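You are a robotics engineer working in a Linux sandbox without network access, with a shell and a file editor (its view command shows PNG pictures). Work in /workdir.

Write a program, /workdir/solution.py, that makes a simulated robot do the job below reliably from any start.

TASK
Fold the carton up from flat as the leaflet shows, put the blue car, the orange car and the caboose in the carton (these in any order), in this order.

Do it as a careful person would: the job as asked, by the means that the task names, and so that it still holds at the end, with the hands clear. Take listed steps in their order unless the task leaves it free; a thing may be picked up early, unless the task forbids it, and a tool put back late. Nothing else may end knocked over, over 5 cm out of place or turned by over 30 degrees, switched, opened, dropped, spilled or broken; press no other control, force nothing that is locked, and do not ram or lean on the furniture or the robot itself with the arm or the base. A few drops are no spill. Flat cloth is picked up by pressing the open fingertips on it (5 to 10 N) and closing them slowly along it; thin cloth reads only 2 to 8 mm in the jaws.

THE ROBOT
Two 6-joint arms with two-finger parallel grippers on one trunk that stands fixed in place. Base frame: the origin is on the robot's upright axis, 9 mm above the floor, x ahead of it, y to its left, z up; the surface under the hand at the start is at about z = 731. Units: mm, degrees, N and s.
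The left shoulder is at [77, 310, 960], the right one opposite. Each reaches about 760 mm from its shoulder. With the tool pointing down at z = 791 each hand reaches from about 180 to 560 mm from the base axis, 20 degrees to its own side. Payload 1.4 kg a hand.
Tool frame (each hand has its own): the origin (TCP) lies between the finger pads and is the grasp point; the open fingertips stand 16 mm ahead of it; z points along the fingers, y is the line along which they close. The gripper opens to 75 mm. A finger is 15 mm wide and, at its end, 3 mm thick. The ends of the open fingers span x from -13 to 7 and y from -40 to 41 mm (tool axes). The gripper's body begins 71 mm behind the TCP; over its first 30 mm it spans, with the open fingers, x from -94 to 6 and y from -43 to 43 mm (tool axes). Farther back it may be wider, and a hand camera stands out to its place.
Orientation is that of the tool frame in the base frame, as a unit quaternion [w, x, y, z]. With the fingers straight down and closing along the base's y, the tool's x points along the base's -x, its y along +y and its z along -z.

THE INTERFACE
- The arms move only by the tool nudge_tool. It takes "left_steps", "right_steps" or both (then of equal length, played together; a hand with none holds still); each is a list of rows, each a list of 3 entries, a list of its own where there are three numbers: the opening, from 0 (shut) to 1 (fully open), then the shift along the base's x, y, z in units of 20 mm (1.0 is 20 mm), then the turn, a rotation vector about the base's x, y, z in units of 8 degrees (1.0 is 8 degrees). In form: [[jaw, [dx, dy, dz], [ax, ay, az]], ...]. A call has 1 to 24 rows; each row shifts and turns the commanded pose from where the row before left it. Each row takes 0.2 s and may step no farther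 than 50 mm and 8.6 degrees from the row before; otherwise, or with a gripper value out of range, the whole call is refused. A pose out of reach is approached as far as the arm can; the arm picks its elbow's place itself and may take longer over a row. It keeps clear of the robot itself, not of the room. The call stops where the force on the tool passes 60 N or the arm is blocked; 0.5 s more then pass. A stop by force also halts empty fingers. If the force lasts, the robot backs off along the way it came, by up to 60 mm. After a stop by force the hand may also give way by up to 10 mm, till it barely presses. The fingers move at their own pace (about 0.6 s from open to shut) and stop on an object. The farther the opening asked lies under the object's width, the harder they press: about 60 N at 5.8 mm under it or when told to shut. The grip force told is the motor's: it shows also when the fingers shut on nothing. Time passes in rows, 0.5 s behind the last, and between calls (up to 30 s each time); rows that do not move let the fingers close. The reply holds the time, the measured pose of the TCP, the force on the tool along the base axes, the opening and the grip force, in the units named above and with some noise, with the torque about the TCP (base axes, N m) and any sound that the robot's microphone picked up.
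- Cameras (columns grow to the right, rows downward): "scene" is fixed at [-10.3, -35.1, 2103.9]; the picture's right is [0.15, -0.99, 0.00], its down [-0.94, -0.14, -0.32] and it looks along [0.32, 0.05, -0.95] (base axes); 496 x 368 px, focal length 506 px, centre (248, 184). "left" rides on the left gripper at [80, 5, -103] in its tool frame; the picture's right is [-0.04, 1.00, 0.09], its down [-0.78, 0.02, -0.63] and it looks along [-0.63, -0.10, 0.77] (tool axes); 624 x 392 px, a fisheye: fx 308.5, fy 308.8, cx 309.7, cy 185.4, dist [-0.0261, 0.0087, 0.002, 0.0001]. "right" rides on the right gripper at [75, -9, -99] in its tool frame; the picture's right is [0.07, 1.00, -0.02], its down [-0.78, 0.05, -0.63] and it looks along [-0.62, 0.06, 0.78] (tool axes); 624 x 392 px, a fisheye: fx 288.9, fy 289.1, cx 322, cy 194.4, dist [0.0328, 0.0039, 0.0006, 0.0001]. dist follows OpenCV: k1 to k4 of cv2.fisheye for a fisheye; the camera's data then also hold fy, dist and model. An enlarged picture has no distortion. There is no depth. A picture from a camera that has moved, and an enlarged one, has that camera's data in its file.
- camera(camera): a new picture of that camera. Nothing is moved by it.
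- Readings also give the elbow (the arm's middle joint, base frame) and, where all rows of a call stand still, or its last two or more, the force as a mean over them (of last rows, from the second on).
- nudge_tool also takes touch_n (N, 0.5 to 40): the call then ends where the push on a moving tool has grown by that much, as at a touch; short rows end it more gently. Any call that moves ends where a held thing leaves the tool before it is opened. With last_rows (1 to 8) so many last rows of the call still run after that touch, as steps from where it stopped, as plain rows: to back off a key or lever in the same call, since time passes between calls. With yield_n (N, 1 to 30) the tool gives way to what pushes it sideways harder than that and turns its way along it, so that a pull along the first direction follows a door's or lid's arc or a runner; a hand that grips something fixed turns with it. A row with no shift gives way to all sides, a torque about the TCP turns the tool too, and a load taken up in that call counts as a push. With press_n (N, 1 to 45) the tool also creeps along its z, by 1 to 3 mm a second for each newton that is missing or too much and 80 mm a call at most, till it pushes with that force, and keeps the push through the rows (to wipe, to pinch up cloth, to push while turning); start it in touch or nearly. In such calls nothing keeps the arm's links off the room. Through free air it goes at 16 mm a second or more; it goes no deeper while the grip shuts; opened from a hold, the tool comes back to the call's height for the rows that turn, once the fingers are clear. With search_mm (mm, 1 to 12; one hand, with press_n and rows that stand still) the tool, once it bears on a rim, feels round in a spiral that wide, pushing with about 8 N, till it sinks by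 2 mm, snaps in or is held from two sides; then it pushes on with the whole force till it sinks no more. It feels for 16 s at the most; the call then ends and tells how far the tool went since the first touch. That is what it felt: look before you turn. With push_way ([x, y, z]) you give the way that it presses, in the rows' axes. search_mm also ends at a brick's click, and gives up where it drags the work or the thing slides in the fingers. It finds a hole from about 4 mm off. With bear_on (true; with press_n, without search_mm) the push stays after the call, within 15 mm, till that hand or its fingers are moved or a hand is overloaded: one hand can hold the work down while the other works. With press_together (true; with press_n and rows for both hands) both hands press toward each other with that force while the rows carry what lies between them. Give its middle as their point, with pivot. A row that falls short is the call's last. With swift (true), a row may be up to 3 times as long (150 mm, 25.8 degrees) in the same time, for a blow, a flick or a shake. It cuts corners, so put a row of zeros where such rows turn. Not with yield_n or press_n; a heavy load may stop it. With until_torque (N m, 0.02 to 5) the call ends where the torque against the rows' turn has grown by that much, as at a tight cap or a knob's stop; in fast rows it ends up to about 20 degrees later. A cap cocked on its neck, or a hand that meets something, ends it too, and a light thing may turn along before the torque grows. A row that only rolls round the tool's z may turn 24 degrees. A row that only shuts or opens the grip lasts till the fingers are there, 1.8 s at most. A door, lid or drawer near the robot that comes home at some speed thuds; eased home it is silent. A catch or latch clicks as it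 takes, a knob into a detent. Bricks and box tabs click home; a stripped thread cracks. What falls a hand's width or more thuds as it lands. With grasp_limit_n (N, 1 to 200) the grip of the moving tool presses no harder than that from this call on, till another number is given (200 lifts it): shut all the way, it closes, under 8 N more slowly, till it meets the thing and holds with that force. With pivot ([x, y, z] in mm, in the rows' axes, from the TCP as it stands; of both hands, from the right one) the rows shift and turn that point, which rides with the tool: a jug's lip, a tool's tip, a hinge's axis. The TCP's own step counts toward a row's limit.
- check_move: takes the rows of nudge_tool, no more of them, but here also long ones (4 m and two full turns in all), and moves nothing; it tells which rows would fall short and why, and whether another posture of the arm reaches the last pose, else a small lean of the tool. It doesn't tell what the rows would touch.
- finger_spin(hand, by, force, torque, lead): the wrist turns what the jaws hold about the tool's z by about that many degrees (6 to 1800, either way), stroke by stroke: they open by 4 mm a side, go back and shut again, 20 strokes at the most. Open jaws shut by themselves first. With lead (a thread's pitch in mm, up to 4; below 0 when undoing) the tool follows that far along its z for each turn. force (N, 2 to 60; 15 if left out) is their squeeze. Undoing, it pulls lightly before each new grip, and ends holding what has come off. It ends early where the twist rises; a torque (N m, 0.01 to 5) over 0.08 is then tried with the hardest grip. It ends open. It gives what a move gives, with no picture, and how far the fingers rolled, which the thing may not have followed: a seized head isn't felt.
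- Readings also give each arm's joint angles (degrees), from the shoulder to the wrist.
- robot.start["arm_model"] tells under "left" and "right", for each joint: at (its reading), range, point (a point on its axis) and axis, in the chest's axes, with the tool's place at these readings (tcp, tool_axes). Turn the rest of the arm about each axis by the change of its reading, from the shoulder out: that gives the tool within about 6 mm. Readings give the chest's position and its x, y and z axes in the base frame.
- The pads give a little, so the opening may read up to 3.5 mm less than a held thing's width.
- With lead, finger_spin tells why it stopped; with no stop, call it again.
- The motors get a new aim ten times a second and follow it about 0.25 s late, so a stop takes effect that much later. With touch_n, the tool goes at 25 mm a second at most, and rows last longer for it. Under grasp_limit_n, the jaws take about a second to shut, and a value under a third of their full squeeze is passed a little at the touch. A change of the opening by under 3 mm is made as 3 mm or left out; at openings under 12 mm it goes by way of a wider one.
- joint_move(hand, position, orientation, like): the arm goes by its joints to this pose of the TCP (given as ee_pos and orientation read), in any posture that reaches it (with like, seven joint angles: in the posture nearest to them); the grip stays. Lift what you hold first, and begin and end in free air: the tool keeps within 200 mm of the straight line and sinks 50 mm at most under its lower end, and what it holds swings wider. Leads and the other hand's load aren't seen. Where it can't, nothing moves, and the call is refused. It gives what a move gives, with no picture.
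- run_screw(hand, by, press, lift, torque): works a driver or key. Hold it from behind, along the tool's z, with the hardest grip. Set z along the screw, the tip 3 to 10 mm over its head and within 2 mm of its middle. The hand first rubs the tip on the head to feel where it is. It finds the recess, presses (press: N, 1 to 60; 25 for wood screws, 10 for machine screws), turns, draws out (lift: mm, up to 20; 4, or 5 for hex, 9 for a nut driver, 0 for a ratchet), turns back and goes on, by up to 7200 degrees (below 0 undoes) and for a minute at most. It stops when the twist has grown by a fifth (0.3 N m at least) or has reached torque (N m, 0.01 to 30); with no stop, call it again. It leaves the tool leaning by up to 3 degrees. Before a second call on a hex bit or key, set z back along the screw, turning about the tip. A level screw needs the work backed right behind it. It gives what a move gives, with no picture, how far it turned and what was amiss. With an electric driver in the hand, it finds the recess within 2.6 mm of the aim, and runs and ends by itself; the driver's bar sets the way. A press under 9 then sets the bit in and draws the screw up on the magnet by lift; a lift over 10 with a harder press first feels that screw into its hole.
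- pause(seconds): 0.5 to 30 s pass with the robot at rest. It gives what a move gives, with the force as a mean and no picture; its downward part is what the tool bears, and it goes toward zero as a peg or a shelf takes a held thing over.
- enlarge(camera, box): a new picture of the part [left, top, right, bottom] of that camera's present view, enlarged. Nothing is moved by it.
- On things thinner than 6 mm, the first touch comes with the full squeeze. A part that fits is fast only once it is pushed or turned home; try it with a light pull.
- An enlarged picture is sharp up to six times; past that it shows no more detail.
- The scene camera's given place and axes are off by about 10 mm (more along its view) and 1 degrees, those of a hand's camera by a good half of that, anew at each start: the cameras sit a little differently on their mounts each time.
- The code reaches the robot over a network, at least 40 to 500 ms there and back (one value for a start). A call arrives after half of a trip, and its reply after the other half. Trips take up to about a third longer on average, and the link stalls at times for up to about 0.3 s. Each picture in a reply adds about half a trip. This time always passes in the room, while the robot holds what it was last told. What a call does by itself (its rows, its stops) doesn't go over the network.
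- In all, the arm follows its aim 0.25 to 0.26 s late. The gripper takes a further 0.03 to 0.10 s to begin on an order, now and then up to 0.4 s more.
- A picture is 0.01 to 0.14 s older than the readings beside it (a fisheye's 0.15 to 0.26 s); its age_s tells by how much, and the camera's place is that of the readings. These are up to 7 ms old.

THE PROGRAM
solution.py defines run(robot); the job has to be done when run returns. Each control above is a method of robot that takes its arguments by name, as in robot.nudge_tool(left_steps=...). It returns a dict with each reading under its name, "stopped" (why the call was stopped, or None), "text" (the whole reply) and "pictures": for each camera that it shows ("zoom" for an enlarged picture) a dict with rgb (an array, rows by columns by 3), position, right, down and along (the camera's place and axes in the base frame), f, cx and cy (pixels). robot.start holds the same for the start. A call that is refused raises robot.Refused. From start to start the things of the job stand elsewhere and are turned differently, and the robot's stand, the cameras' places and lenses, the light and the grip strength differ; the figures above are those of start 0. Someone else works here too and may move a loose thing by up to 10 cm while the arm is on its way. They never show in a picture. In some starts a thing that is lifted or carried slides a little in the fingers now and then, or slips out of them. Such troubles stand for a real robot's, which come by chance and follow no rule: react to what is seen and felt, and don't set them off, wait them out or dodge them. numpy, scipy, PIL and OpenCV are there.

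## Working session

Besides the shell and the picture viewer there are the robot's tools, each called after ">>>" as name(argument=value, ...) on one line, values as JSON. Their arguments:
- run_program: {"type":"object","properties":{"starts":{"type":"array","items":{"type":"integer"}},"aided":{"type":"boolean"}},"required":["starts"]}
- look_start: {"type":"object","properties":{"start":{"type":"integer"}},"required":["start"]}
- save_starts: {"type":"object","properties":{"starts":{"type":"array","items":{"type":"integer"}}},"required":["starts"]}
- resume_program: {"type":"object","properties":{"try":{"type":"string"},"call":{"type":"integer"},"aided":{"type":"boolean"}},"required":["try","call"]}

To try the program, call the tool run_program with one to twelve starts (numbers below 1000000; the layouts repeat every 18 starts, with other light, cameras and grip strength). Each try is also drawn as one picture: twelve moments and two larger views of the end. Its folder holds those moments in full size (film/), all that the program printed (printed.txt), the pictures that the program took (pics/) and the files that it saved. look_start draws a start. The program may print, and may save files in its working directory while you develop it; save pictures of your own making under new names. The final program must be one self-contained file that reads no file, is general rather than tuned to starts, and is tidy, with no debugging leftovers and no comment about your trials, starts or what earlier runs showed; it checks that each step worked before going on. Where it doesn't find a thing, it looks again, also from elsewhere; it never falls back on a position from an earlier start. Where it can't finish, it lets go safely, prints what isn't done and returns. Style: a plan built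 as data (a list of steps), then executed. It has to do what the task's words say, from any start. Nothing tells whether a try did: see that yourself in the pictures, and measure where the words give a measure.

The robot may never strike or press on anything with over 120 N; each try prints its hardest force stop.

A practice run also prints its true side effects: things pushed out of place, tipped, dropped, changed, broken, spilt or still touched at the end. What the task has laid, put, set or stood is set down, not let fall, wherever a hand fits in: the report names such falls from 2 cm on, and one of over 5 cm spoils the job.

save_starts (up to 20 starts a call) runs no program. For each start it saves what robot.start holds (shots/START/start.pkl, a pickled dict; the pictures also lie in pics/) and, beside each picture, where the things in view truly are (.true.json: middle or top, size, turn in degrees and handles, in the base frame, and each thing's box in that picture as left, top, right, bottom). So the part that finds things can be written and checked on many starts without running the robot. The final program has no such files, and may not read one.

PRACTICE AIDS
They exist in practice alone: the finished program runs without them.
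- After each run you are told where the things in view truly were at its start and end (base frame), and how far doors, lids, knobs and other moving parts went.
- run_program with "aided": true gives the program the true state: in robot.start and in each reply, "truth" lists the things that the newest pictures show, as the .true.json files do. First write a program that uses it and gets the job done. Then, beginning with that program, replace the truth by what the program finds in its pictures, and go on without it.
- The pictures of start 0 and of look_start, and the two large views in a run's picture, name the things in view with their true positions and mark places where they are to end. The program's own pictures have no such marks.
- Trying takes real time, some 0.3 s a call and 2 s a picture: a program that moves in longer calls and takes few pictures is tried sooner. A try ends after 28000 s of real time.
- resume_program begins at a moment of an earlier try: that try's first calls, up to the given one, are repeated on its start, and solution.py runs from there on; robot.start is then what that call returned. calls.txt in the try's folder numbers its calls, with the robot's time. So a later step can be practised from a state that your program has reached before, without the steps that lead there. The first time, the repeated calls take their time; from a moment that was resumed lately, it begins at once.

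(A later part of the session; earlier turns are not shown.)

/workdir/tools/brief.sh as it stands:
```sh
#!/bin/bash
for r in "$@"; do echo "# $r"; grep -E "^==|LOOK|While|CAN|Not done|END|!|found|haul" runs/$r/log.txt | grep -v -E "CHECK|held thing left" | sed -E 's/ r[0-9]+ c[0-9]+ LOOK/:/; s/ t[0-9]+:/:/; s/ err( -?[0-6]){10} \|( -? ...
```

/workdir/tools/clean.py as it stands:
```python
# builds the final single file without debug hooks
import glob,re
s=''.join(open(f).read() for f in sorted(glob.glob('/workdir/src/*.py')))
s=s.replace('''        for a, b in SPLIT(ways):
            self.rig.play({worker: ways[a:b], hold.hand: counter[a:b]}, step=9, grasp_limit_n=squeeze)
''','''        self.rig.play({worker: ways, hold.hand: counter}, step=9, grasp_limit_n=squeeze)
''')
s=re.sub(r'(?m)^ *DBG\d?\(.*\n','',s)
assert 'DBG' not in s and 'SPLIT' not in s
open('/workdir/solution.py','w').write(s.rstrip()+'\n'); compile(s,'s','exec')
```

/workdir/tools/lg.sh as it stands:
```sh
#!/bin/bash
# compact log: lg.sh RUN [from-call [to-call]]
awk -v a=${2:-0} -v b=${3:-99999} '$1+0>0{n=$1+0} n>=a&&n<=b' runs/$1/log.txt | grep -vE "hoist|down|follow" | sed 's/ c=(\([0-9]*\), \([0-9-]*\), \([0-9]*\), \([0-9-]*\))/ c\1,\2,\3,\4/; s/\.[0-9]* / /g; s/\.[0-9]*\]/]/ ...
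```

>>> run_program(starts=[112,115,101,130,148,133], aided=true)

```text
start 112: the program ran to its end; ended at 1448 s after 701 calls; force stops 0; side effects: none; picture: runs/108_start112/film.png
truly, at the start (base frame, mm): carton middle [268.0, 178.0, 746.0], turned -59.0 degrees; blue car middle [423.0, -67.0, 769.0], turned -108.0 degrees; carton inside top [272.0, 180.0, 747.0], turned -59.0 degrees; orange car middle [394.0, -191.0, 770.0], turned -169.0 degrees; caboose middle [209.0, 483.0, 770.0], turned -151.0 degrees; carton right front ear middle [247.0, -3.0, 746.0], turned to 0.0 degrees (shut 90.0, open 0.0); carton left outer wall middle [195.0, 299.0, 746.0], turned to 0.0 degrees (shut 90.0, open 0.0); carton left back ear middle [289.0, 359.0, 746.0], turned to 0.0 degrees (shut 90.0, open 0.0); carton right wall top middle [358.0, 27.0, 746.0], turned to 0.0 degrees (shut 90.0, open 0.0); carton right outer wall middle [341.0, 56.0, 746.0], turned to 0.0 degrees (shut 90.0, open 0.0); carton left wall top middle [178.0, 328.0, 746.0], turned to -0.0 degrees (shut 90.0, open 0.0); carton right inner wall middle [375.0, -1.0, 746.0], turned to 0.0 degrees (shut 90.0, open 0.0); carton back wall middle [364.0, 235.0, 746.0], turned to 0.0 degrees (shut 90.0, open 0.0); carton left inner wall middle [161.0, 357.0, 746.0], turned to -0.0 degrees (shut 90.0, open 0.0); stock box kit board middle [266.0, 177.0, 740.0], turned -59.0 degrees; carton front wall middle [172.0, 120.0, 746.0], turned to 0.0 degrees (shut 90.0, open 0.0)
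truly, at the end (base frame, mm): carton middle [326.0, 125.0, 746.0], turned -83.0 degrees; blue car middle [375.0, 127.0, 772.0], turned -83.0 degrees; carton inside top [330.0, 126.0, 747.0], turned -83.0 degrees; orange car middle [325.0, 125.0, 773.0], turned -83.0 degrees; caboose middle [278.0, 120.0, 773.0], turned 95.0 degrees; carton left wall top middle [313.0, 232.0, 806.0], turned to 93.6 degrees (shut 90.0, open 0.0); carton left outer wall middle [312.0, 235.0, 776.0], turned to 89.6 degrees (shut 90.0, open 0.0); carton left inner wall middle [313.0, 228.0, 776.0], turned to 85.7 degrees (shut 90.0, open 0.0); stock box kit board middle [266.0, 177.0, 740.0], turned -59.0 degrees; carton front wall middle [244.0, 115.0, 776.0], turned to 89.2 degrees (shut 90.0, open 0.0); carton back wall middle [407.0, 135.0, 776.0], turned to 89.5 degrees (shut 90.0, open 0.0); stock box leaflet middle [591.0, 262.0, 868.0], turned -65.0 degrees; carton right wall top middle [339.0, 18.0, 806.0], turned to 92.8 degrees (shut 90.0, open 0.0); carton right outer wall middle [339.0, 15.0, 776.0], turned to 89.6 degrees (shut 90.0, open 0.0); carton right inner wall middle [338.0, 22.0, 776.0], turned to 86.5 degrees (shut 90.0, open 0.0)
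truly, parts that move: carton right front ear turns from 90 (shut) to 0 (open) degrees: 0 at the start, -5.2 to 90 on the way, 89.7 at the end; carton left outer wall turns from 90 (shut) to 0 (open) degrees: 0 at the start, 0 to 90.4 on the way, 89.6 at the end; carton left back ear turns from 90 (shut) to 0 (open) degrees: 0 at the start, -10.2 to 107.6 on the way, 89.7 at the end; carton right wall top turns from 90 (shut) to 0 (open) degrees: 0 at the start, 0 to 99.9 on the way, 92.8 at the end; carton right outer wall turns from 90 (shut) to 0 (open) degrees: 0 at the start, -0.1 to 90.4 on the way, 89.6 at the end; carton left wall top turns from 90 (shut) to 0 (open) degrees: -0 at the start, -0 to 99.7 on the way, 93.6 at the end; carton right inner wall turns from 90 (shut) to 0 (open) degrees: 0 at the start, -0.8 to 99.5 on the way, 86.5 at the end; carton back wall turns from 90 (shut) to 0 (open) degrees: 0 at the start, 0 to 102.1 on the way, 89.5 at the end

start 115: the program ran to its end; ended at 1856 s after 870 calls; force stops 6, the hardest at 78 N; side effects: none; picture: runs/108_start115/film.png
truly, at the start (base frame, mm): carton middle [374.0, 164.0, 757.0], turned -85.0 degrees; blue car middle [480.0, -115.0, 780.0], turned 42.0 degrees; carton inside top [378.0, 165.0, 759.0], turned -85.0 degrees; orange car middle [344.0, -164.0, 781.0], turned 82.0 degrees; caboose middle [494.0, 480.0, 781.0], turned -152.0 degrees; carton right front ear middle [275.0, 11.0, 757.0], turned to 0.0 degrees (shut 90.0, open 0.0); carton left outer wall middle [362.0, 305.0, 757.0], turned to 0.0 degrees (shut 90.0, open 0.0); carton left wall top middle [360.0, 339.0, 757.0], turned to -0.0 degrees (shut 90.0, open 0.0); carton left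 front ear middle [252.0, 299.0, 757.0], turned to 0.0 degrees (shut 90.0, open 0.0); stock box kit board middle [372.0, 167.0, 751.0], turned -89.0 degrees; carton right wall top middle [388.0, -11.0, 757.0], turned to -0.0 degrees (shut 90.0, open 0.0); carton left inner wall middle [357.0, 372.0, 757.0], turned to -0.0 degrees (shut 90.0, open 0.0); carton right outer wall middle [386.0, 23.0, 757.0], turned to 0.0 degrees (shut 90.0, open 0.0); carton right inner wall middle [391.0, -44.0, 757.0], turned to -0.0 degrees (shut 90.0, open 0.0); carton front wall middle [262.0, 155.0, 757.0], turned to -0.0 degrees (shut 90.0, open 0.0); carton left back ear middle [473.0, 317.0, 757.0], turned to 0.0 degrees (shut 90.0, open 0.0)
truly, at the end (base frame, mm): carton middle [387.0, 85.0, 757.0], turned -91.0 degrees; blue car middle [481.0, -114.0, 780.0], turned 42.0 degrees; carton inside top [391.0, 85.0, 759.0], turned -91.0 degrees; orange car middle [345.0, -163.0, 781.0], turned 82.0 degrees; caboose middle [494.0, 481.0, 781.0], turned -152.0 degrees; carton left wall top middle [389.0, 193.0, 818.0], turned to 91.2 degrees (shut 90.0, open 0.0); carton left outer wall middle [389.0, 196.0, 788.0], turned to 89.6 degrees (shut 90.0, open 0.0); carton left inner wall middle [389.0, 189.0, 788.0], turned to 88.1 degrees (shut 90.0, open 0.0); carton left back ear middle [433.0, 192.0, 787.0], turned to 89.7 degrees (shut 90.0, open 0.0); caboose fourth wheelset middle [452.0, 459.0, 761.0], turned to -3.1 degrees (shut 0.0, open 360.0); stock box kit board middle [372.0, 168.0, 751.0], turned -89.0 degrees; carton front wall middle [305.0, 87.0, 788.0], turned to 90.2 degrees (shut 90.0, open 0.0); carton right wall top middle [385.0, -22.0, 818.0], turned to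 89.8 degrees (shut 90.0, open 0.0); carton right outer wall middle [385.0, -26.0, 788.0], turned to 89.5 degrees (shut 90.0, open 0.0); carton right inner wall middle [385.0, -19.0, 788.0], turned to 89.5 degrees (shut 90.0, open 0.0); carton back wall middle [468.0, 84.0, 788.0], turned to 89.6 degrees (shut 90.0, open 0.0)
truly, parts that move: carton right front ear turns from 90 (shut) to 0 (open) degrees: 0 at the start, -6.7 to 94.9 on the way, 89.7 at the end; carton left outer wall turns from 90 (shut) to 0 (open) degrees: 0 at the start, 0 to 90.4 on the way, 89.6 at the end; carton left wall top turns from 90 (shut) to 0 (open) degrees: -0 at the start, -0 to 99.5 on the way, 91.2 at the end; carton left front ear turns from 90 (shut) to 0 (open) degrees: 0 at the start, -6.7 to 119.4 on the way, 89.7 at the end; carton right wall top turns from 90 (shut) to 0 (open) degrees: -0 at the start, -0 to 99.2 on the way, 89.8 at the end; carton left inner wall turns from 90 (shut) to 0 (open) degrees: -0 at the start, -1.3 to 114.9 on the way, 88.1 at the end; carton right outer wall turns from 90 (shut) to 0 (open) degrees: 0 at the start, 0 to 90.5 on the way, 89.5 at the end; carton right inner wall turns from 90 (shut) to 0 (open) degrees: -0 at the start, -0.3 to 115.8 on the way, 89.5 at the end

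start 101: the program ran to its end; ended at 1553 s after 725 calls; force stops 1, the hardest at 60 N; side effects: fruit car was dropped, not set down; orange car was let fall 17 cm into its place; picture: runs/108_start101/film.png
truly, at the start (base frame, mm): carton middle [429.0, -65.0, 742.0], turned -114.0 degrees; blue car middle [286.0, -329.0, 765.0], turned 141.0 degrees; carton inside top [433.0, -66.0, 744.0], turned -114.0 degrees; orange car middle [293.0, -425.0, 766.0], turned -13.0 degrees; caboose middle [520.0, 222.0, 768.0], turned -26.0 degrees; carton right inner wall middle [343.0, -254.0, 742.0], turned to 0.0 degrees (shut 90.0, open 0.0); carton right wall top middle [357.0, -224.0, 742.0], turned to 0.0 degrees (shut 90.0, open 0.0); carton right outer wall middle [371.0, -193.0, 742.0], turned to 0.0 degrees (shut 90.0, open 0.0); carton right front ear middle [269.0, -150.0, 742.0], turned to 0.0 degrees (shut 90.0, open 0.0); carton right back ear middle [470.0, -242.0, 742.0], turned to 0.0 degrees (shut 90.0, open 0.0); carton front wall middle [327.0, -18.0, 742.0], turned to 0.0 degrees (shut 90.0, open 0.0); stock box kit board middle [433.0, -65.0, 736.0], turned -122.0 degrees; carton back wall middle [531.0, -111.0, 742.0], turned to 0.0 degrees (shut 90.0, open 0.0); carton left front ear middle [388.0, 113.0, 742.0], turned to 0.0 degrees (shut 90.0, open 0.0); carton left inner wall middle [516.0, 125.0, 742.0], turned to 0.0 degrees (shut 90.0, open 0.0); carton left wall top middle [502.0, 95.0, 742.0], turned to 0.0 degrees (shut 90.0, open 0.0)
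truly, at the end (base frame, mm): carton middle [409.0, -86.0, 742.0], turned -83.0 degrees; blue car middle [467.0, -81.0, 768.0], turned -83.0 degrees; carton inside top [413.0, -85.0, 744.0], turned -83.0 degrees; orange car middle [328.0, -310.0, 758.0], turned -3.0 degrees; caboose middle [410.0, -90.0, 771.0], turned -84.0 degrees; orange car second wheelset middle [289.0, -328.0, 758.0], turned to 3.0 degrees (shut 0.0, open 360.0); orange car first wheelset middle [269.0, -327.0, 758.0], turned to 13.9 degrees (shut 0.0, open 360.0); orange car third wheelset middle [365.0, -332.0, 758.0], turned to 0.3 degrees (shut 0.0, open 360.0); carton right wall top middle [421.0, -193.0, 803.0], turned to 90.4 degrees (shut 90.0, open 0.0); carton right front ear middle [377.0, -198.0, 772.0], turned to 89.7 degrees (shut 90.0, open 0.0); carton right outer wall middle [421.0, -196.0, 773.0], turned to 89.5 degrees (shut 90.0, open 0.0); carton right inner wall middle [421.0, -189.0, 773.0], turned to 88.9 degrees (shut 90.0, open 0.0); carton front wall middle [327.0, -95.0, 773.0], turned to 89.1 degrees (shut 90.0, open 0.0); carton left wall top middle [396.0, 21.0, 803.0], turned to 89.4 degrees (shut 90.0, open 0.0); carton back wall middle [490.0, -77.0, 773.0], turned to 90.0 degrees (shut 90.0, open 0.0); stock box kit board middle [432.0, -66.0, 736.0], turned -122.0 degrees
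truly, parts that move: carton right inner wall turns from 90 (shut) to 0 (open) degrees: 0 at the start, -2.6 to 114.6 on the way, 88.9 at the end; carton right wall top turns from 90 (shut) to 0 (open) degrees: 0 at the start, 0 to 99.8 on the way, 90.4 at the end; carton right outer wall turns from 90 (shut) to 0 (open) degrees: 0 at the start, 0 to 90.4 on the way, 89.5 at the end; carton right front ear turns from 90 (shut) to 0 (open) degrees: 0 at the start, -1.8 to 92.2 on the way, 89.7 at the end; carton right back ear turns from 90 (shut) to 0 (open) degrees: 0 at the start, -1.1 to 121.5 on the way, 89.7 at the end; carton front wall turns from 90 (shut) to 0 (open) degrees: 0 at the start, 0 to 94.9 on the way, 89.1 at the end; carton back wall turns from 90 (shut) to 0 (open) degrees: 0 at the start, 0 to 96.3 on the way, 90 at the end; carton left front ear turns from 90 (shut) to 0 (open) degrees: 0 at the start, -1.8 to 113.3 on the way, 89.7 at the end

start 130: the program ran to its end; ended at 1554 s after 722 calls; force stops 0; side effects: none; picture: runs/108_start130/film.png
truly, at the start (base frame, mm): carton middle [268.0, 178.0, 746.0], turned -59.0 degrees; blue car middle [423.0, -67.0, 769.0], turned -108.0 degrees; carton inside top [272.0, 180.0, 747.0], turned -59.0 degrees; orange car middle [394.0, -191.0, 770.0], turned -169.0 degrees; caboose middle [209.0, 483.0, 770.0], turned -151.0 degrees; carton right front ear middle [247.0, -3.0, 746.0], turned to 0.0 degrees (shut 90.0, open 0.0); carton right wall top middle [358.0, 27.0, 746.0], turned to 0.0 degrees (shut 90.0, open 0.0); carton right inner wall middle [375.0, -1.0, 746.0], turned to 0.0 degrees (shut 90.0, open 0.0); carton right outer wall middle [341.0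, 56.0, 746.0], turned to 0.0 degrees (shut 90.0, open 0.0); carton back wall middle [364.0, 235.0, 746.0], turned to 0.0 degrees (shut 90.0, open 0.0); carton left back ear middle [289.0, 359.0, 746.0], turned to 0.0 degrees (shut 90.0, open 0.0); carton left outer wall middle [195.0, 299.0, 746.0], turned to 0.0 degrees (shut 90.0, open 0.0); stock box kit board middle [266.0, 177.0, 740.0], turned -59.0 degrees; carton left wall top middle [178.0, 328.0, 746.0], turned to -0.0 degrees (shut 90.0, open 0.0); carton front wall middle [172.0, 120.0, 746.0], turned to 0.0 degrees (shut 90.0, open 0.0); carton left inner wall middle [161.0, 357.0, 746.0], turned to -0.0 degrees (shut 90.0, open 0.0)
truly, at the end (base frame, mm): carton middle [333.0, 99.0, 746.0], turned -77.0 degrees; blue car middle [381.0, 119.0, 772.0], turned -78.0 degrees; carton inside top [337.0, 100.0, 747.0], turned -77.0 degrees; orange car middle [283.0, 75.0, 773.0], turned -78.0 degrees; caboose middle [331.0, 97.0, 773.0], turned 102.0 degrees; carton left wall top middle [310.0, 204.0, 807.0], turned to 88.0 degrees (shut 90.0, open 0.0); carton left outer wall middle [309.0, 208.0, 776.0], turned to 89.5 degrees (shut 90.0, open 0.0); carton left inner wall middle [311.0, 201.0, 777.0], turned to 91.4 degrees (shut 90.0, open 0.0); stock box kit board middle [266.0, 177.0, 740.0], turned -59.0 degrees; carton back wall middle [413.0, 117.0, 776.0], turned to 89.4 degrees (shut 90.0, open 0.0); carton front wall middle [254.0, 81.0, 776.0], turned to 89.3 degrees (shut 90.0, open 0.0); stock box leaflet middle [591.0, 262.0, 868.0], turned -65.0 degrees; carton right wall top middle [357.0, -6.0, 807.0], turned to 90.3 degrees (shut 90.0, open 0.0); carton right front ear middle [313.0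, -16.0, 775.0], turned to 89.7 degrees (shut 90.0, open 0.0); carton right outer wall middle [358.0, -9.0, 776.0], turned to 89.5 degrees (shut 90.0, open 0.0); carton right inner wall middle [356.0, -2.0, 776.0], turned to 89.0 degrees (shut 90.0, open 0.0)
truly, parts that move: carton right front ear turns from 90 (shut) to 0 (open) degrees: 0 at the start, -9 to 90 on the way, 89.7 at the end; carton right wall top turns from 90 (shut) to 0 (open) degrees: 0 at the start, 0 to 100 on the way, 90.3 at the end; carton right inner wall turns from 90 (shut) to 0 (open) degrees: 0 at the start, 0 to 100.1 on the way, 89 at the end; carton right outer wall turns from 90 (shut) to 0 (open) degrees: 0 at the start, 0 to 90.4 on the way, 89.5 at the end; carton back wall turns from 90 (shut) to 0 (open) degrees: 0 at the start, 0 to 110.3 on the way, 89.4 at the end; carton left back ear turns from 90 (shut) to 0 (open) degrees: 0 at the start, -10.5 to 95.5 on the way, 89.7 at the end; carton left outer wall turns from 90 (shut) to 0 (open) degrees: 0 at the start, 0 to 90.5 on the way, 89.5 at the end; carton left wall top turns from 90 (shut) to 0 (open) degrees: -0 at the start, -0 to 89.1 on the way, 88 at the end

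start 148: the program ran to its end; ended at 1616 s after 747 calls; force stops 0; side effects: stock box left front ear is still touched; picture: runs/108_start148/film.png
truly, at the start (base frame, mm): carton middle [268.0, 178.0, 746.0], turned -59.0 degrees; blue car middle [422.0, -67.0, 769.0], turned -108.0 degrees; carton inside top [272.0, 180.0, 747.0], turned -59.0 degrees; orange car middle [394.0, -191.0, 770.0], turned -169.0 degrees; caboose middle [209.0, 483.0, 770.0], turned -151.0 degrees; carton right front ear middle [247.0, -3.0, 746.0], turned to 0.0 degrees (shut 90.0, open 0.0); carton left back ear middle [289.0, 359.0, 746.0], turned to 0.0 degrees (shut 90.0, open 0.0); carton right wall top middle [358.0, 27.0, 746.0], turned to 0.0 degrees (shut 90.0, open 0.0); carton right outer wall middle [341.0, 56.0, 746.0], turned to 0.0 degrees (shut 90.0, open 0.0); carton right inner wall middle [375.0, -1.0, 746.0], turned to 0.0 degrees (shut 90.0, open 0.0); carton back wall middle [364.0, 235.0, 746.0], turned to -0.0 degrees (shut 90.0, open 0.0); carton left outer wall middle [195.0, 299.0, 746.0], turned to 0.0 degrees (shut 90.0, open 0.0); carton left wall top middle [178.0, 328.0, 746.0], turned to -0.0 degrees (shut 90.0, open 0.0); carton front wall middle [172.0, 120.0, 746.0], turned to 0.0 degrees (shut 90.0, open 0.0); carton left inner wall middle [161.0, 357.0, 746.0], turned to -0.0 degrees (shut 90.0, open 0.0); stock box kit board middle [266.0, 177.0, 740.0], turned -59.0 degrees
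truly, at the end (base frame, mm): carton middle [293.0, 185.0, 746.0], turned -72.0 degrees; blue car middle [424.0, -86.0, 769.0], turned -150.0 degrees; carton inside top [297.0, 186.0, 747.0], turned -72.0 degrees; orange car middle [393.0, -191.0, 770.0], turned -169.0 degrees; caboose middle [210.0, 483.0, 770.0], turned -151.0 degrees; carton left back ear middle [318.0, 312.0, 789.0], turned to 81.0 degrees (shut 90.0, open 0.0); carton left outer wall middle [249.0, 319.0, 746.0], turned to 0.2 degrees (shut 90.0, open 0.0); carton left wall top middle [238.0, 351.0, 746.0], turned to -0.0 degrees (shut 90.0, open 0.0); carton left front ear middle [170.0, 296.0, 776.0], turned to 10.1 degrees (shut 90.0, open 0.0); carton left inner wall middle [228.0, 383.0, 746.0], turned to -0.0 degrees (shut 90.0, open 0.0); carton back wall middle [384.0, 215.0, 772.0], turned to 61.0 degrees (shut 90.0, open 0.0); carton front wall middle [209.0, 157.0, 775.0], turned to 76.3 degrees (shut 90.0, open 0.0); stock box kit board middle [266.0, 177.0, 740.0], turned -59.0 degrees; carton right back ear middle [388.0, 99.0, 789.0], turned to 83.2 degrees (shut 90.0, open 0.0); carton right front ear middle [278.0, 62.0, 783.0], turned to 82.9 degrees (shut 90.0, open 0.0); stock box leaflet middle [591.0, 262.0, 868.0], turned -65.0 degrees
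truly, parts that move: carton right front ear turns from 90 (shut) to 0 (open) degrees: 0 at the start, -2.4 to 85.5 on the way, 82.9 at the end; carton left back ear turns from 90 (shut) to 0 (open) degrees: 0 at the start, -2.7 to 95.3 on the way, 81 at the end; carton right wall top turns from 90 (shut) to 0 (open) degrees: 0 at the start, -0.4 to 0 on the way, -0.4 at the end; carton right outer wall turns from 90 (shut) to 0 (open) degrees: 0 at the start, 0 to 0.1 on the way, 0 at the end; carton right inner wall turns from 90 (shut) to 0 (open) degrees: 0 at the start, 0 to 0.5 on the way, 0.3 at the end; carton back wall turns from 90 (shut) to 0 (open) degrees: -0 at the start, -0 to 102.7 on the way, 61 at the end; carton left outer wall turns from 90 (shut) to 0 (open) degrees: 0 at the start, 0 to 0.9 on the way, 0.2 at the end; carton left wall top turns from 90 (shut) to 0 (open) degrees: -0 at the start, -0 to -0 on the way, -0 at the end

start 133: the program ran to its end; ended at 1569 s after 808 calls; force stops 0; side effects: none; picture: runs/108_start133/film.png
truly, at the start (base frame, mm): carton middle [374.0, 164.0, 757.0], turned -85.0 degrees; blue car middle [480.0, -115.0, 780.0], turned 42.0 degrees; carton inside top [378.0, 165.0, 759.0], turned -85.0 degrees; orange car middle [344.0, -164.0, 781.0], turned 82.0 degrees; caboose middle [494.0, 480.0, 781.0], turned -152.0 degrees; carton right front ear middle [275.0, 11.0, 757.0], turned to 0.0 degrees (shut 90.0, open 0.0); carton left front ear middle [252.0, 299.0, 757.0], turned to -0.0 degrees (shut 90.0, open 0.0); carton left outer wall middle [362.0, 305.0, 757.0], turned to -0.0 degrees (shut 90.0, open 0.0); carton left wall top middle [360.0, 339.0, 757.0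], turned to 0.0 degrees (shut 90.0, open 0.0); carton front wall middle [262.0, 155.0, 757.0], turned to -0.0 degrees (shut 90.0, open 0.0); carton right wall top middle [388.0, -11.0, 757.0], turned to 0.0 degrees (shut 90.0, open 0.0); carton right inner wall middle [391.0, -44.0, 757.0], turned to 0.0 degrees (shut 90.0, open 0.0); carton left inner wall middle [357.0, 372.0, 757.0], turned to 0.0 degrees (shut 90.0, open 0.0); carton right outer wall middle [386.0, 23.0, 757.0], turned to 0.0 degrees (shut 90.0, open 0.0); stock box kit board middle [372.0, 167.0, 751.0], turned -89.0 degrees; carton left back ear middle [473.0, 317.0, 757.0], turned to -0.0 degrees (shut 90.0, open 0.0)
truly, at the end (base frame, mm): carton middle [396.0, 4.0, 757.0], turned -91.0 degrees; blue car middle [344.0, 15.0, 783.0], turned 90.0 degrees; carton inside top [400.0, 4.0, 759.0], turned -91.0 degrees; orange car middle [445.0, 11.0, 784.0], turned 89.0 degrees; caboose middle [655.0, 528.0, 772.0], turned -163.0 degrees; carton right wall top middle [394.0, -103.0, 818.0], turned to 93.6 degrees (shut 90.0, open 0.0); carton right outer wall middle [394.0, -107.0, 788.0], turned to 89.6 degrees (shut 90.0, open 0.0); stock box kit board middle [373.0, 168.0, 751.0], turned -89.0 degrees; carton right inner wall middle [394.0, -99.0, 788.0], turned to 85.7 degrees (shut 90.0, open 0.0); carton left wall top middle [398.0, 112.0, 818.0], turned to 91.0 degrees (shut 90.0, open 0.0); carton left outer wall middle [398.0, 115.0, 788.0], turned to 89.5 degrees (shut 90.0, open 0.0); carton left inner wall middle [398.0, 108.0, 788.0], turned to 88.3 degrees (shut 90.0, open 0.0); carton front wall middle [314.0, 6.0, 788.0], turned to 89.3 degrees (shut 90.0, open 0.0); carton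 back wall middle [478.0, 3.0, 788.0], turned to 89.4 degrees (shut 90.0, open 0.0); caboose fourth wheelset middle [609.0, 515.0, 752.0], turned to 107.1 degrees (shut 0.0, open 360.0)
truly, parts that move: carton right front ear turns from 90 (shut) to 0 (open) degrees: 0 at the start, -5.3 to 90 on the way, 89.7 at the end; carton left front ear turns from 90 (shut) to 0 (open) degrees: -0 at the start, -5.3 to 93 on the way, 89.7 at the end; carton left outer wall turns from 90 (shut) to 0 (open) degrees: -0 at the start, -0 to 90.4 on the way, 89.5 at the end; carton left wall top turns from 90 (shut) to 0 (open) degrees: 0 at the start, 0 to 98.9 on the way, 91 at the end; carton front wall turns from 90 (shut) to 0 (open) degrees: -0 at the start, -0 to 92.9 on the way, 89.3 at the end; carton right wall top turns from 90 (shut) to 0 (open) degrees: 0 at the start, 0 to 99.7 on the way, 93.6 at the end; carton right inner wall turns from 90 (shut) to 0 (open) degrees: 0 at the start, -1 to 112 on the way, 85.7 at the end; carton left inner wall turns from 90 (shut) to 0 (open) degrees: 0 at the start, 0 to 113.3 on the way, 88.3 at the end
```

```bash
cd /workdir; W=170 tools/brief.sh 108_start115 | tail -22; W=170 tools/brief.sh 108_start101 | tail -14
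```

```text
== inner 0 1 0 sb3   ! 668 stopped in row 10 (left hand): the force on the tool passed its limit at 63 N (the readings are from after the stop)
TROUBLE stopped in row 10 (left hand): the force on the tool passed its limit at 63 N (the readings are from after the stop) 681: box
! off ca(-13 -10 -6 y0 r0 L-2)
== inner 0 1 0 sb4 735: box
! off ca(-13 -10 -6 y0 r0 L-2)
== inner 0 1 0 sb5 haul l(393, 85, 758, -91) 751: box
! off ca(-13 -10 -6 y0 r0 L-2)
767: box
! off ca(-13 -10 -6 y0 r0 L-2)
== inner 0 1 0 sb6 haul l(395, 47, 758, -90) 784: box
! off ca(-13 -10 -6 y0 r0 L-2)
TROUBLE the carton isn't where it was 799: box
! off ca(-13 -10 -6 y0 r0 L-2)
== inner 0 1 0 sb7 haul l(389, 83, 757, -90) 817: box
! off ca(-14 -5 -6 y0 r0 L-2)
  ! 851 stopped in row 4 (left hand): the force on the tool passed its limit at 65 N (the readings are from after the stop)
  ! 856 stopped in row 2 (left hand): the force on the tool passed its limit at 78 N (the readings are from after the stop)
866: box
! off ca(-14 -5 -6 y0 r0 L-2)
Not done: roll the side walls over till their tabs click (1 of 2 left)
Not done: put the cars in the carton (3 of 3 left)
END 870 1855.5
w6 w4 w3 w15 w16 w16 e14 e14 e17 e24 == outer 0 -1 33 haul l(425, -66, 743, -91) 324: 72 55 81 76 77 82
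353: 72 56 81 76 78 82 22 0 0 51
== outer 0 1 45 haul r(409, -81, 743, -84) 372: 72 56 81 76 77 82 15 0 0 51
399: 72 56 81 77 77 82 15 39 37 50
== inner 0 -1 10 CK 451: 87 91 82 88 90 90 90 35 37 179
== inner   ! 471 stopped in row 15 (right hand): the force on the tool passed its limit at 60 N (the readings are from after the stop)
TROUBLE stopped in row 15 (right hand): the force on the tool passed its limit at 60 N (the readings are from after the stop) 491: 87 90 86 88 90 90 90 51 116 179 err -2 2 -79 0 0 0 0 -2 6 0 | 2 -4
== inner 515: 87 90 86 88 90 90 90 51 116 179 err -1 2 -79 0 0 0 0 -2 5 0 | 2 -4
== inner 0 1 0 sb1 CK 559: box
== inner 0 1 0 sb1 579: box
== blue car 7 617: box bl(57 -1 27 t0)
== orange car 671: box bl(58 -2 27 t0) or(-108 -212 17 t89)
== caboose 6 721: box bl(58 -2 27 t0) or(-108 -212 17 t89) ca(1 -4 30 t0)
END 725 1552.7
```

```bash
cd /workdir && W=170 tools/brief.sh 108_start148 | tail -28; W=170 tools/brief.sh 108_start133 | tail -16
```

```text
w27 w22 == ear -1 -1 13 290: 58 71 -2 -3 83 -3 0 0 0 0 err 0 0 8 0 0 0 0 -1 2 1 |
e18 e18 == ear -1 1 inf 368: 58 60 -2 -3 83 84
TROUBLE the hands have no room for it 375: 58 60 -2 -3 83 84
== ear 1 1 inf haul l(302, 176, 746, -67) 392: 79 60 5 -3 83 84
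TROUBLE the hands have no room for it 399: 79 60 5 -3 83 84
== ear -1 1 inf sb1 430: 79 60 5 -3 83 84
TROUBLE the hands have no room for it 437: 79 60 5 -3 83 84
== ear 1 1 inf sb1 haul l(279, 184, 747, -67) 454: 79 71 12 -3 83 83 0 0 0 0 err 0 0 -7 0 0 0 0 0 1 1 |
481: 78 61 12 81 83 83 0 0 0 0 err 0 0 -7 0 0 -1 -1 0 1 1 |
== ear -1 1 inf sb2 511: 78 61 11 81 83 83
TROUBLE the hands have no room for it 518: 77 61 11 81 83 83
== ear -1 1 inf sb2 548: 77 61 11 81 83 83
TROUBLE the hands have no room for it 555: 77 61 11 81 83 83
== ear -1 1 inf sb3 585: 77 61 11 81 83 83
TROUBLE the hands have no room for it 592: 77 61 11 81 83 83
== ear -1 1 inf sb4 622: 77 61 11 81 83 83
TROUBLE the hands have no room for it 629: 77 61 11 81 83 83
== ear -1 1 inf sb5 660: 77 61 10 81 83 83
TROUBLE the hands have no room for it 667: 77 61 10 81 83 83
== ear -1 1 inf sb6 698: 77 61 10 81 83 83
TROUBLE the hands have no room for it 705: 76 61 10 81 83 83
== ear -1 1 inf sb7 736: 76 61 10 81 83 83
TROUBLE the hands have no room for it 743: 76 61 10 81 83 83
Not done: fold the four ears in (1 of 4 left)
Not done: raise the side walls (2 of 2 left)
Not done: roll the side walls over till their tabs click (2 of 2 left)
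Not done: put the cars in the carton (3 of 3 left)
END 747 1616.4
== inner TROUBLE the carton isn't where it was 519: box
== inner 0 -1 0 sb1 538: box
== blue car inf haul l(394, 63, 758, -91) 556: box
593: box bl(-51 7 27 t0)
== caboose 4 TROUBLE the caboose isn't in the fingers 631: box bl(-51 7 27 t0)
== orange car inf haul l(396, 4, 758, -91) 650: box bl(-52 10 27 t0)
687: box bl(-52 10 27 t0) or(49 8 28 t0)
== caboose inf sb1 TROUBLE the hands have no room for it 702: box bl(-52 10 27 t0) or(49 8 28 t0)
== caboose inf sb2 TROUBLE the hands have no room for it 720: box bl(-52 10 27 t0) or(49 8 28 t0)
== caboose inf sb3 TROUBLE the hands have no room for it 738: box bl(-52 10 27 t0) or(49 8 28 t0)
== caboose inf sb4 TROUBLE the hands have no room for it 756: box bl(-52 10 27 t0) or(49 8 28 t0)
== caboose inf sb5 TROUBLE the hands have no room for it 771: box bl(-52 10 27 t0) or(49 8 28 t0)
== caboose inf sb6 TROUBLE the hands have no room for it 789: box bl(-52 10 27 t0) or(49 8 28 t0)
== caboose inf sb7 TROUBLE the hands have no room for it 804: box bl(-52 10 27 t0) or(49 8 28 t0)
Not done: put the cars in the carton (1 of 3 left)
END 808 1568.5
```

```bash
cd /workdir; python3 tools/clean.py; W=150 tools/lg.sh 108_start101 617 672 | grep -v -E "hover|^ *!" ; echo; W=150 tools/brief.sh 108_start115 | grep -v "! off" | sed -n '3,12p'; W=130 tools/lg.sh 108_start115 500 740 | grep -E "seat|rock|ease|top|off l|==|!.*(stopped|heard)" | cut -c1-120
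```

```text
617 match 2 sh0.74
617 t1356 r1804 c423 LOOK 89 90 90 90 90 90 90 90 179 179 err 0 -1 0 0 0 0 0 0 0 0 | 0 -4 1 bl(57 -1 27 t0)[0 1 -1 y0 r0 L+0]
== orange car 0 sb0
625 located or[8 -2 -1 y0 r0 L+0]
635 at car r [-1 0 -0] w66 g0 F [-4 3 2] H2 
636 grip r [ 1 -0 -1] w35 g8 F [-3 -1 0] H2 
643 near r [-2 -1 11] w35 g8 F [ 0 -2 2] H2 
644 low r [-0 -0 -0] w35 g9 F [1 0 3] H1 c411,-86,742,-84
645 up r [-1 -1 -2] w42 g0 F [ 4 3 -4] H2 c409,-86,742,-83
654 match 4 sh0.60
661 match 2 sh0.72
671 located or[-2 1 1 y0 r-90 L+0]
671 t1468 r1902 c459 LOOK 89 90 90 90 90 90 90 90 179 179 err 0 0 0 0 0 0 0 0 0 0 | -1 1 0 bl(58 -2 27 t0)[2 1 -1 y0 r0 L+0] or(-108 -212 17 t89)[14 2
== caboose 6 sb0

== wall -1 0 40 haul l(401, 159, 761, -90) 146: 0 70
167: 16 70
w5 w11 e11 e13 e15 == ear 1 -1 inf haul l(391, 161, 757, -95) 305: 75 56 84 81 80
329: 75 56 84 81 80 86
== outer 0 1 27 haul l(355, 185, 758, -91) 347: 75 56 84 80 80 86
374: 75 56 84 81 80 86 0 33 41
== outer 0 -1 inf haul l(384, 203, 757, -85) 391: 75 56 84 81 80 85 0 32 41
419: 72 71 84 81 80 86 39 30 41 43
== inner 0 -1 15 475: 84 84 84 81 90 90 90 29 41 179
== inner CK 507: 87 87 90 90 90 90 90 90 179 179 err 0 1 -6 -6 0 0 0 -2 -42 0 |
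== inner 0 -1 0 sb0
 ! 516 heard: click, click
517 top l [ -0 -104 56] w0 g33 F [-1 1 28] H1 bw=89 fw=89 riw=89 rwt=91.1
== inner 0 1 0 sb1
548 seat l [-2 0 -5] w9 g13 F [-1 0 30] H27 
549 rock l [-1 -0 -7] w9 g14 F [ 2 1 28] H27 liw=95 lwt=84.6
550 seat l [ -3 -0 -11] w9 g14 F [ 1 2 34] H27 lwt=84.7
551 rock l [ -2 0 -13] w9 g15 F [-1 0 32] H27 liw=92 lwt=88.4
552 seat l [ -3 0 -15] w10 g15 F [ 2 0 38] H27 liw=91 lwt=89.1
553 rock l [ -1 0 -20 ] w9 g14 F [ 1 1 30] H28 bw=90 liw=88 lwt=91.7
554 ease l [ 1 0 -13] w9 g13 F [-9 0 -9] H29 
 ! 555 stopped in row 2 (right hand): the force on the tool passed its limit at 60 N (the readings are from after the st
While trying to roll the side walls over till their tabs click: stopped in row 2 (right hand): the force on the tool pas
== inner 0 1 0 sb1
584 top l [ -3 109 57] w0 g0 F [-1 -2 26] H0 liw=88 lwt=91.5
== inner 0 1 0 sb1
 ! 607 stopped in row 9 (left hand): the force on the tool passed its limit at 76 N (the readings are from after the sto
While trying to roll the side walls over till their tabs click: stopped in row 9 (left hand): the force on the tool pass
== inner 0 1 0 sb2
 ! 639 stopped in row 10 (left hand): the force on the tool passed its limit at 66 N (the readings are from after the st
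While trying to roll the side walls over till their tabs click: stopped in row 10 (left hand): the force on the tool pas
== inner 0 1 0 sb3
 ! 668 stopped in row 10 (left hand): the force on the tool passed its limit at 63 N (the readings are from after the st
While trying to roll the side walls over till their tabs click: stopped in row 10 (left hand): the force on the tool pas
== inner 0 1 0 sb4
704 seat l [-3 0 -5] w9 g30 F [ 2 0 27] H31 liw=104 lwt=75.7
705 rock l [-3 -0 -5] w9 g32 F [ 4 1 27] H31 liw=102 lwt=78.1
706 seat l [-4 -0 -8] w9 g31 F [ 1 0 36] H30 
707 rock l [-5 0 -9] w9 g32 F [ 5 0 29] H31 liw=98 lwt=81.8
708 seat l [-5 0 -9] w9 g31 F [ 2 0 41] H30 lwt=81.9
709 rock l [ -5 -0 -11] w9 g33 F [ 5 1 43] H30 liw=94 lwt=86.5
710 ease l [ 1 0 -4] w9 g30 F [ 7 -2 -3] H33 
712 seat l [-3 -0 -6] w9 g16 F [ 1 1 27] H31 liw=98 lwt=82.1
713 rock l [-3 -0 -6] w9 g18 F [ 2 0 27] H32 liw=93 lwt=87.4
714 seat l [-4 -0 -9] w9 g16 F [ 1 0 31] H30 
715 rock l [ -4 0 -10] w9 g18 F [ 2 -1 27] H30 liw=87 lwt=93.2
716 seat l [ -4 0 -11] w9 g15 F [ 1 0 37] H31 
717 rock l [ -4 -0 -13] w9 g18 F [ 2 1 30] H31 liw=86 lwt=94.0
718 ease l [ 1 0 -7] w9 g15 F [ 1 1 -3] H32 
720 seat l [-3 -0 -7] w9 g24 F [ 3 1 28] H31 liw=92 lwt=88.3
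721 rock l [-3 0 -7] w9 g26 F [ 3 0 27] H31 liw=89 lwt=91.1
722 seat l [ -4 1 -10] w9 g24 F [ 3 -1 40] H30 
723 rock l [ -4 0 -11] w9 g26 F [ 3 0 31] H30 liw=86 lwt=93.7
724 seat l [ -4 0 -12] w9 g23 F [-5 1 42] H30 liw=86 lwt=93.8
725 rock l [ -4 0 -13] w9 g25 F [ 4 0 39] H31 liw=86 lwt=94.4
726 ease l [ 2 0 -6] w9 g24 F [ 5 0 -3] H32 
727 off l [-19 107 85] w22 g0 F [ 0 0 -3] H31 liw=86 lwt=93.0
== inner 0 1 0 sb5
```

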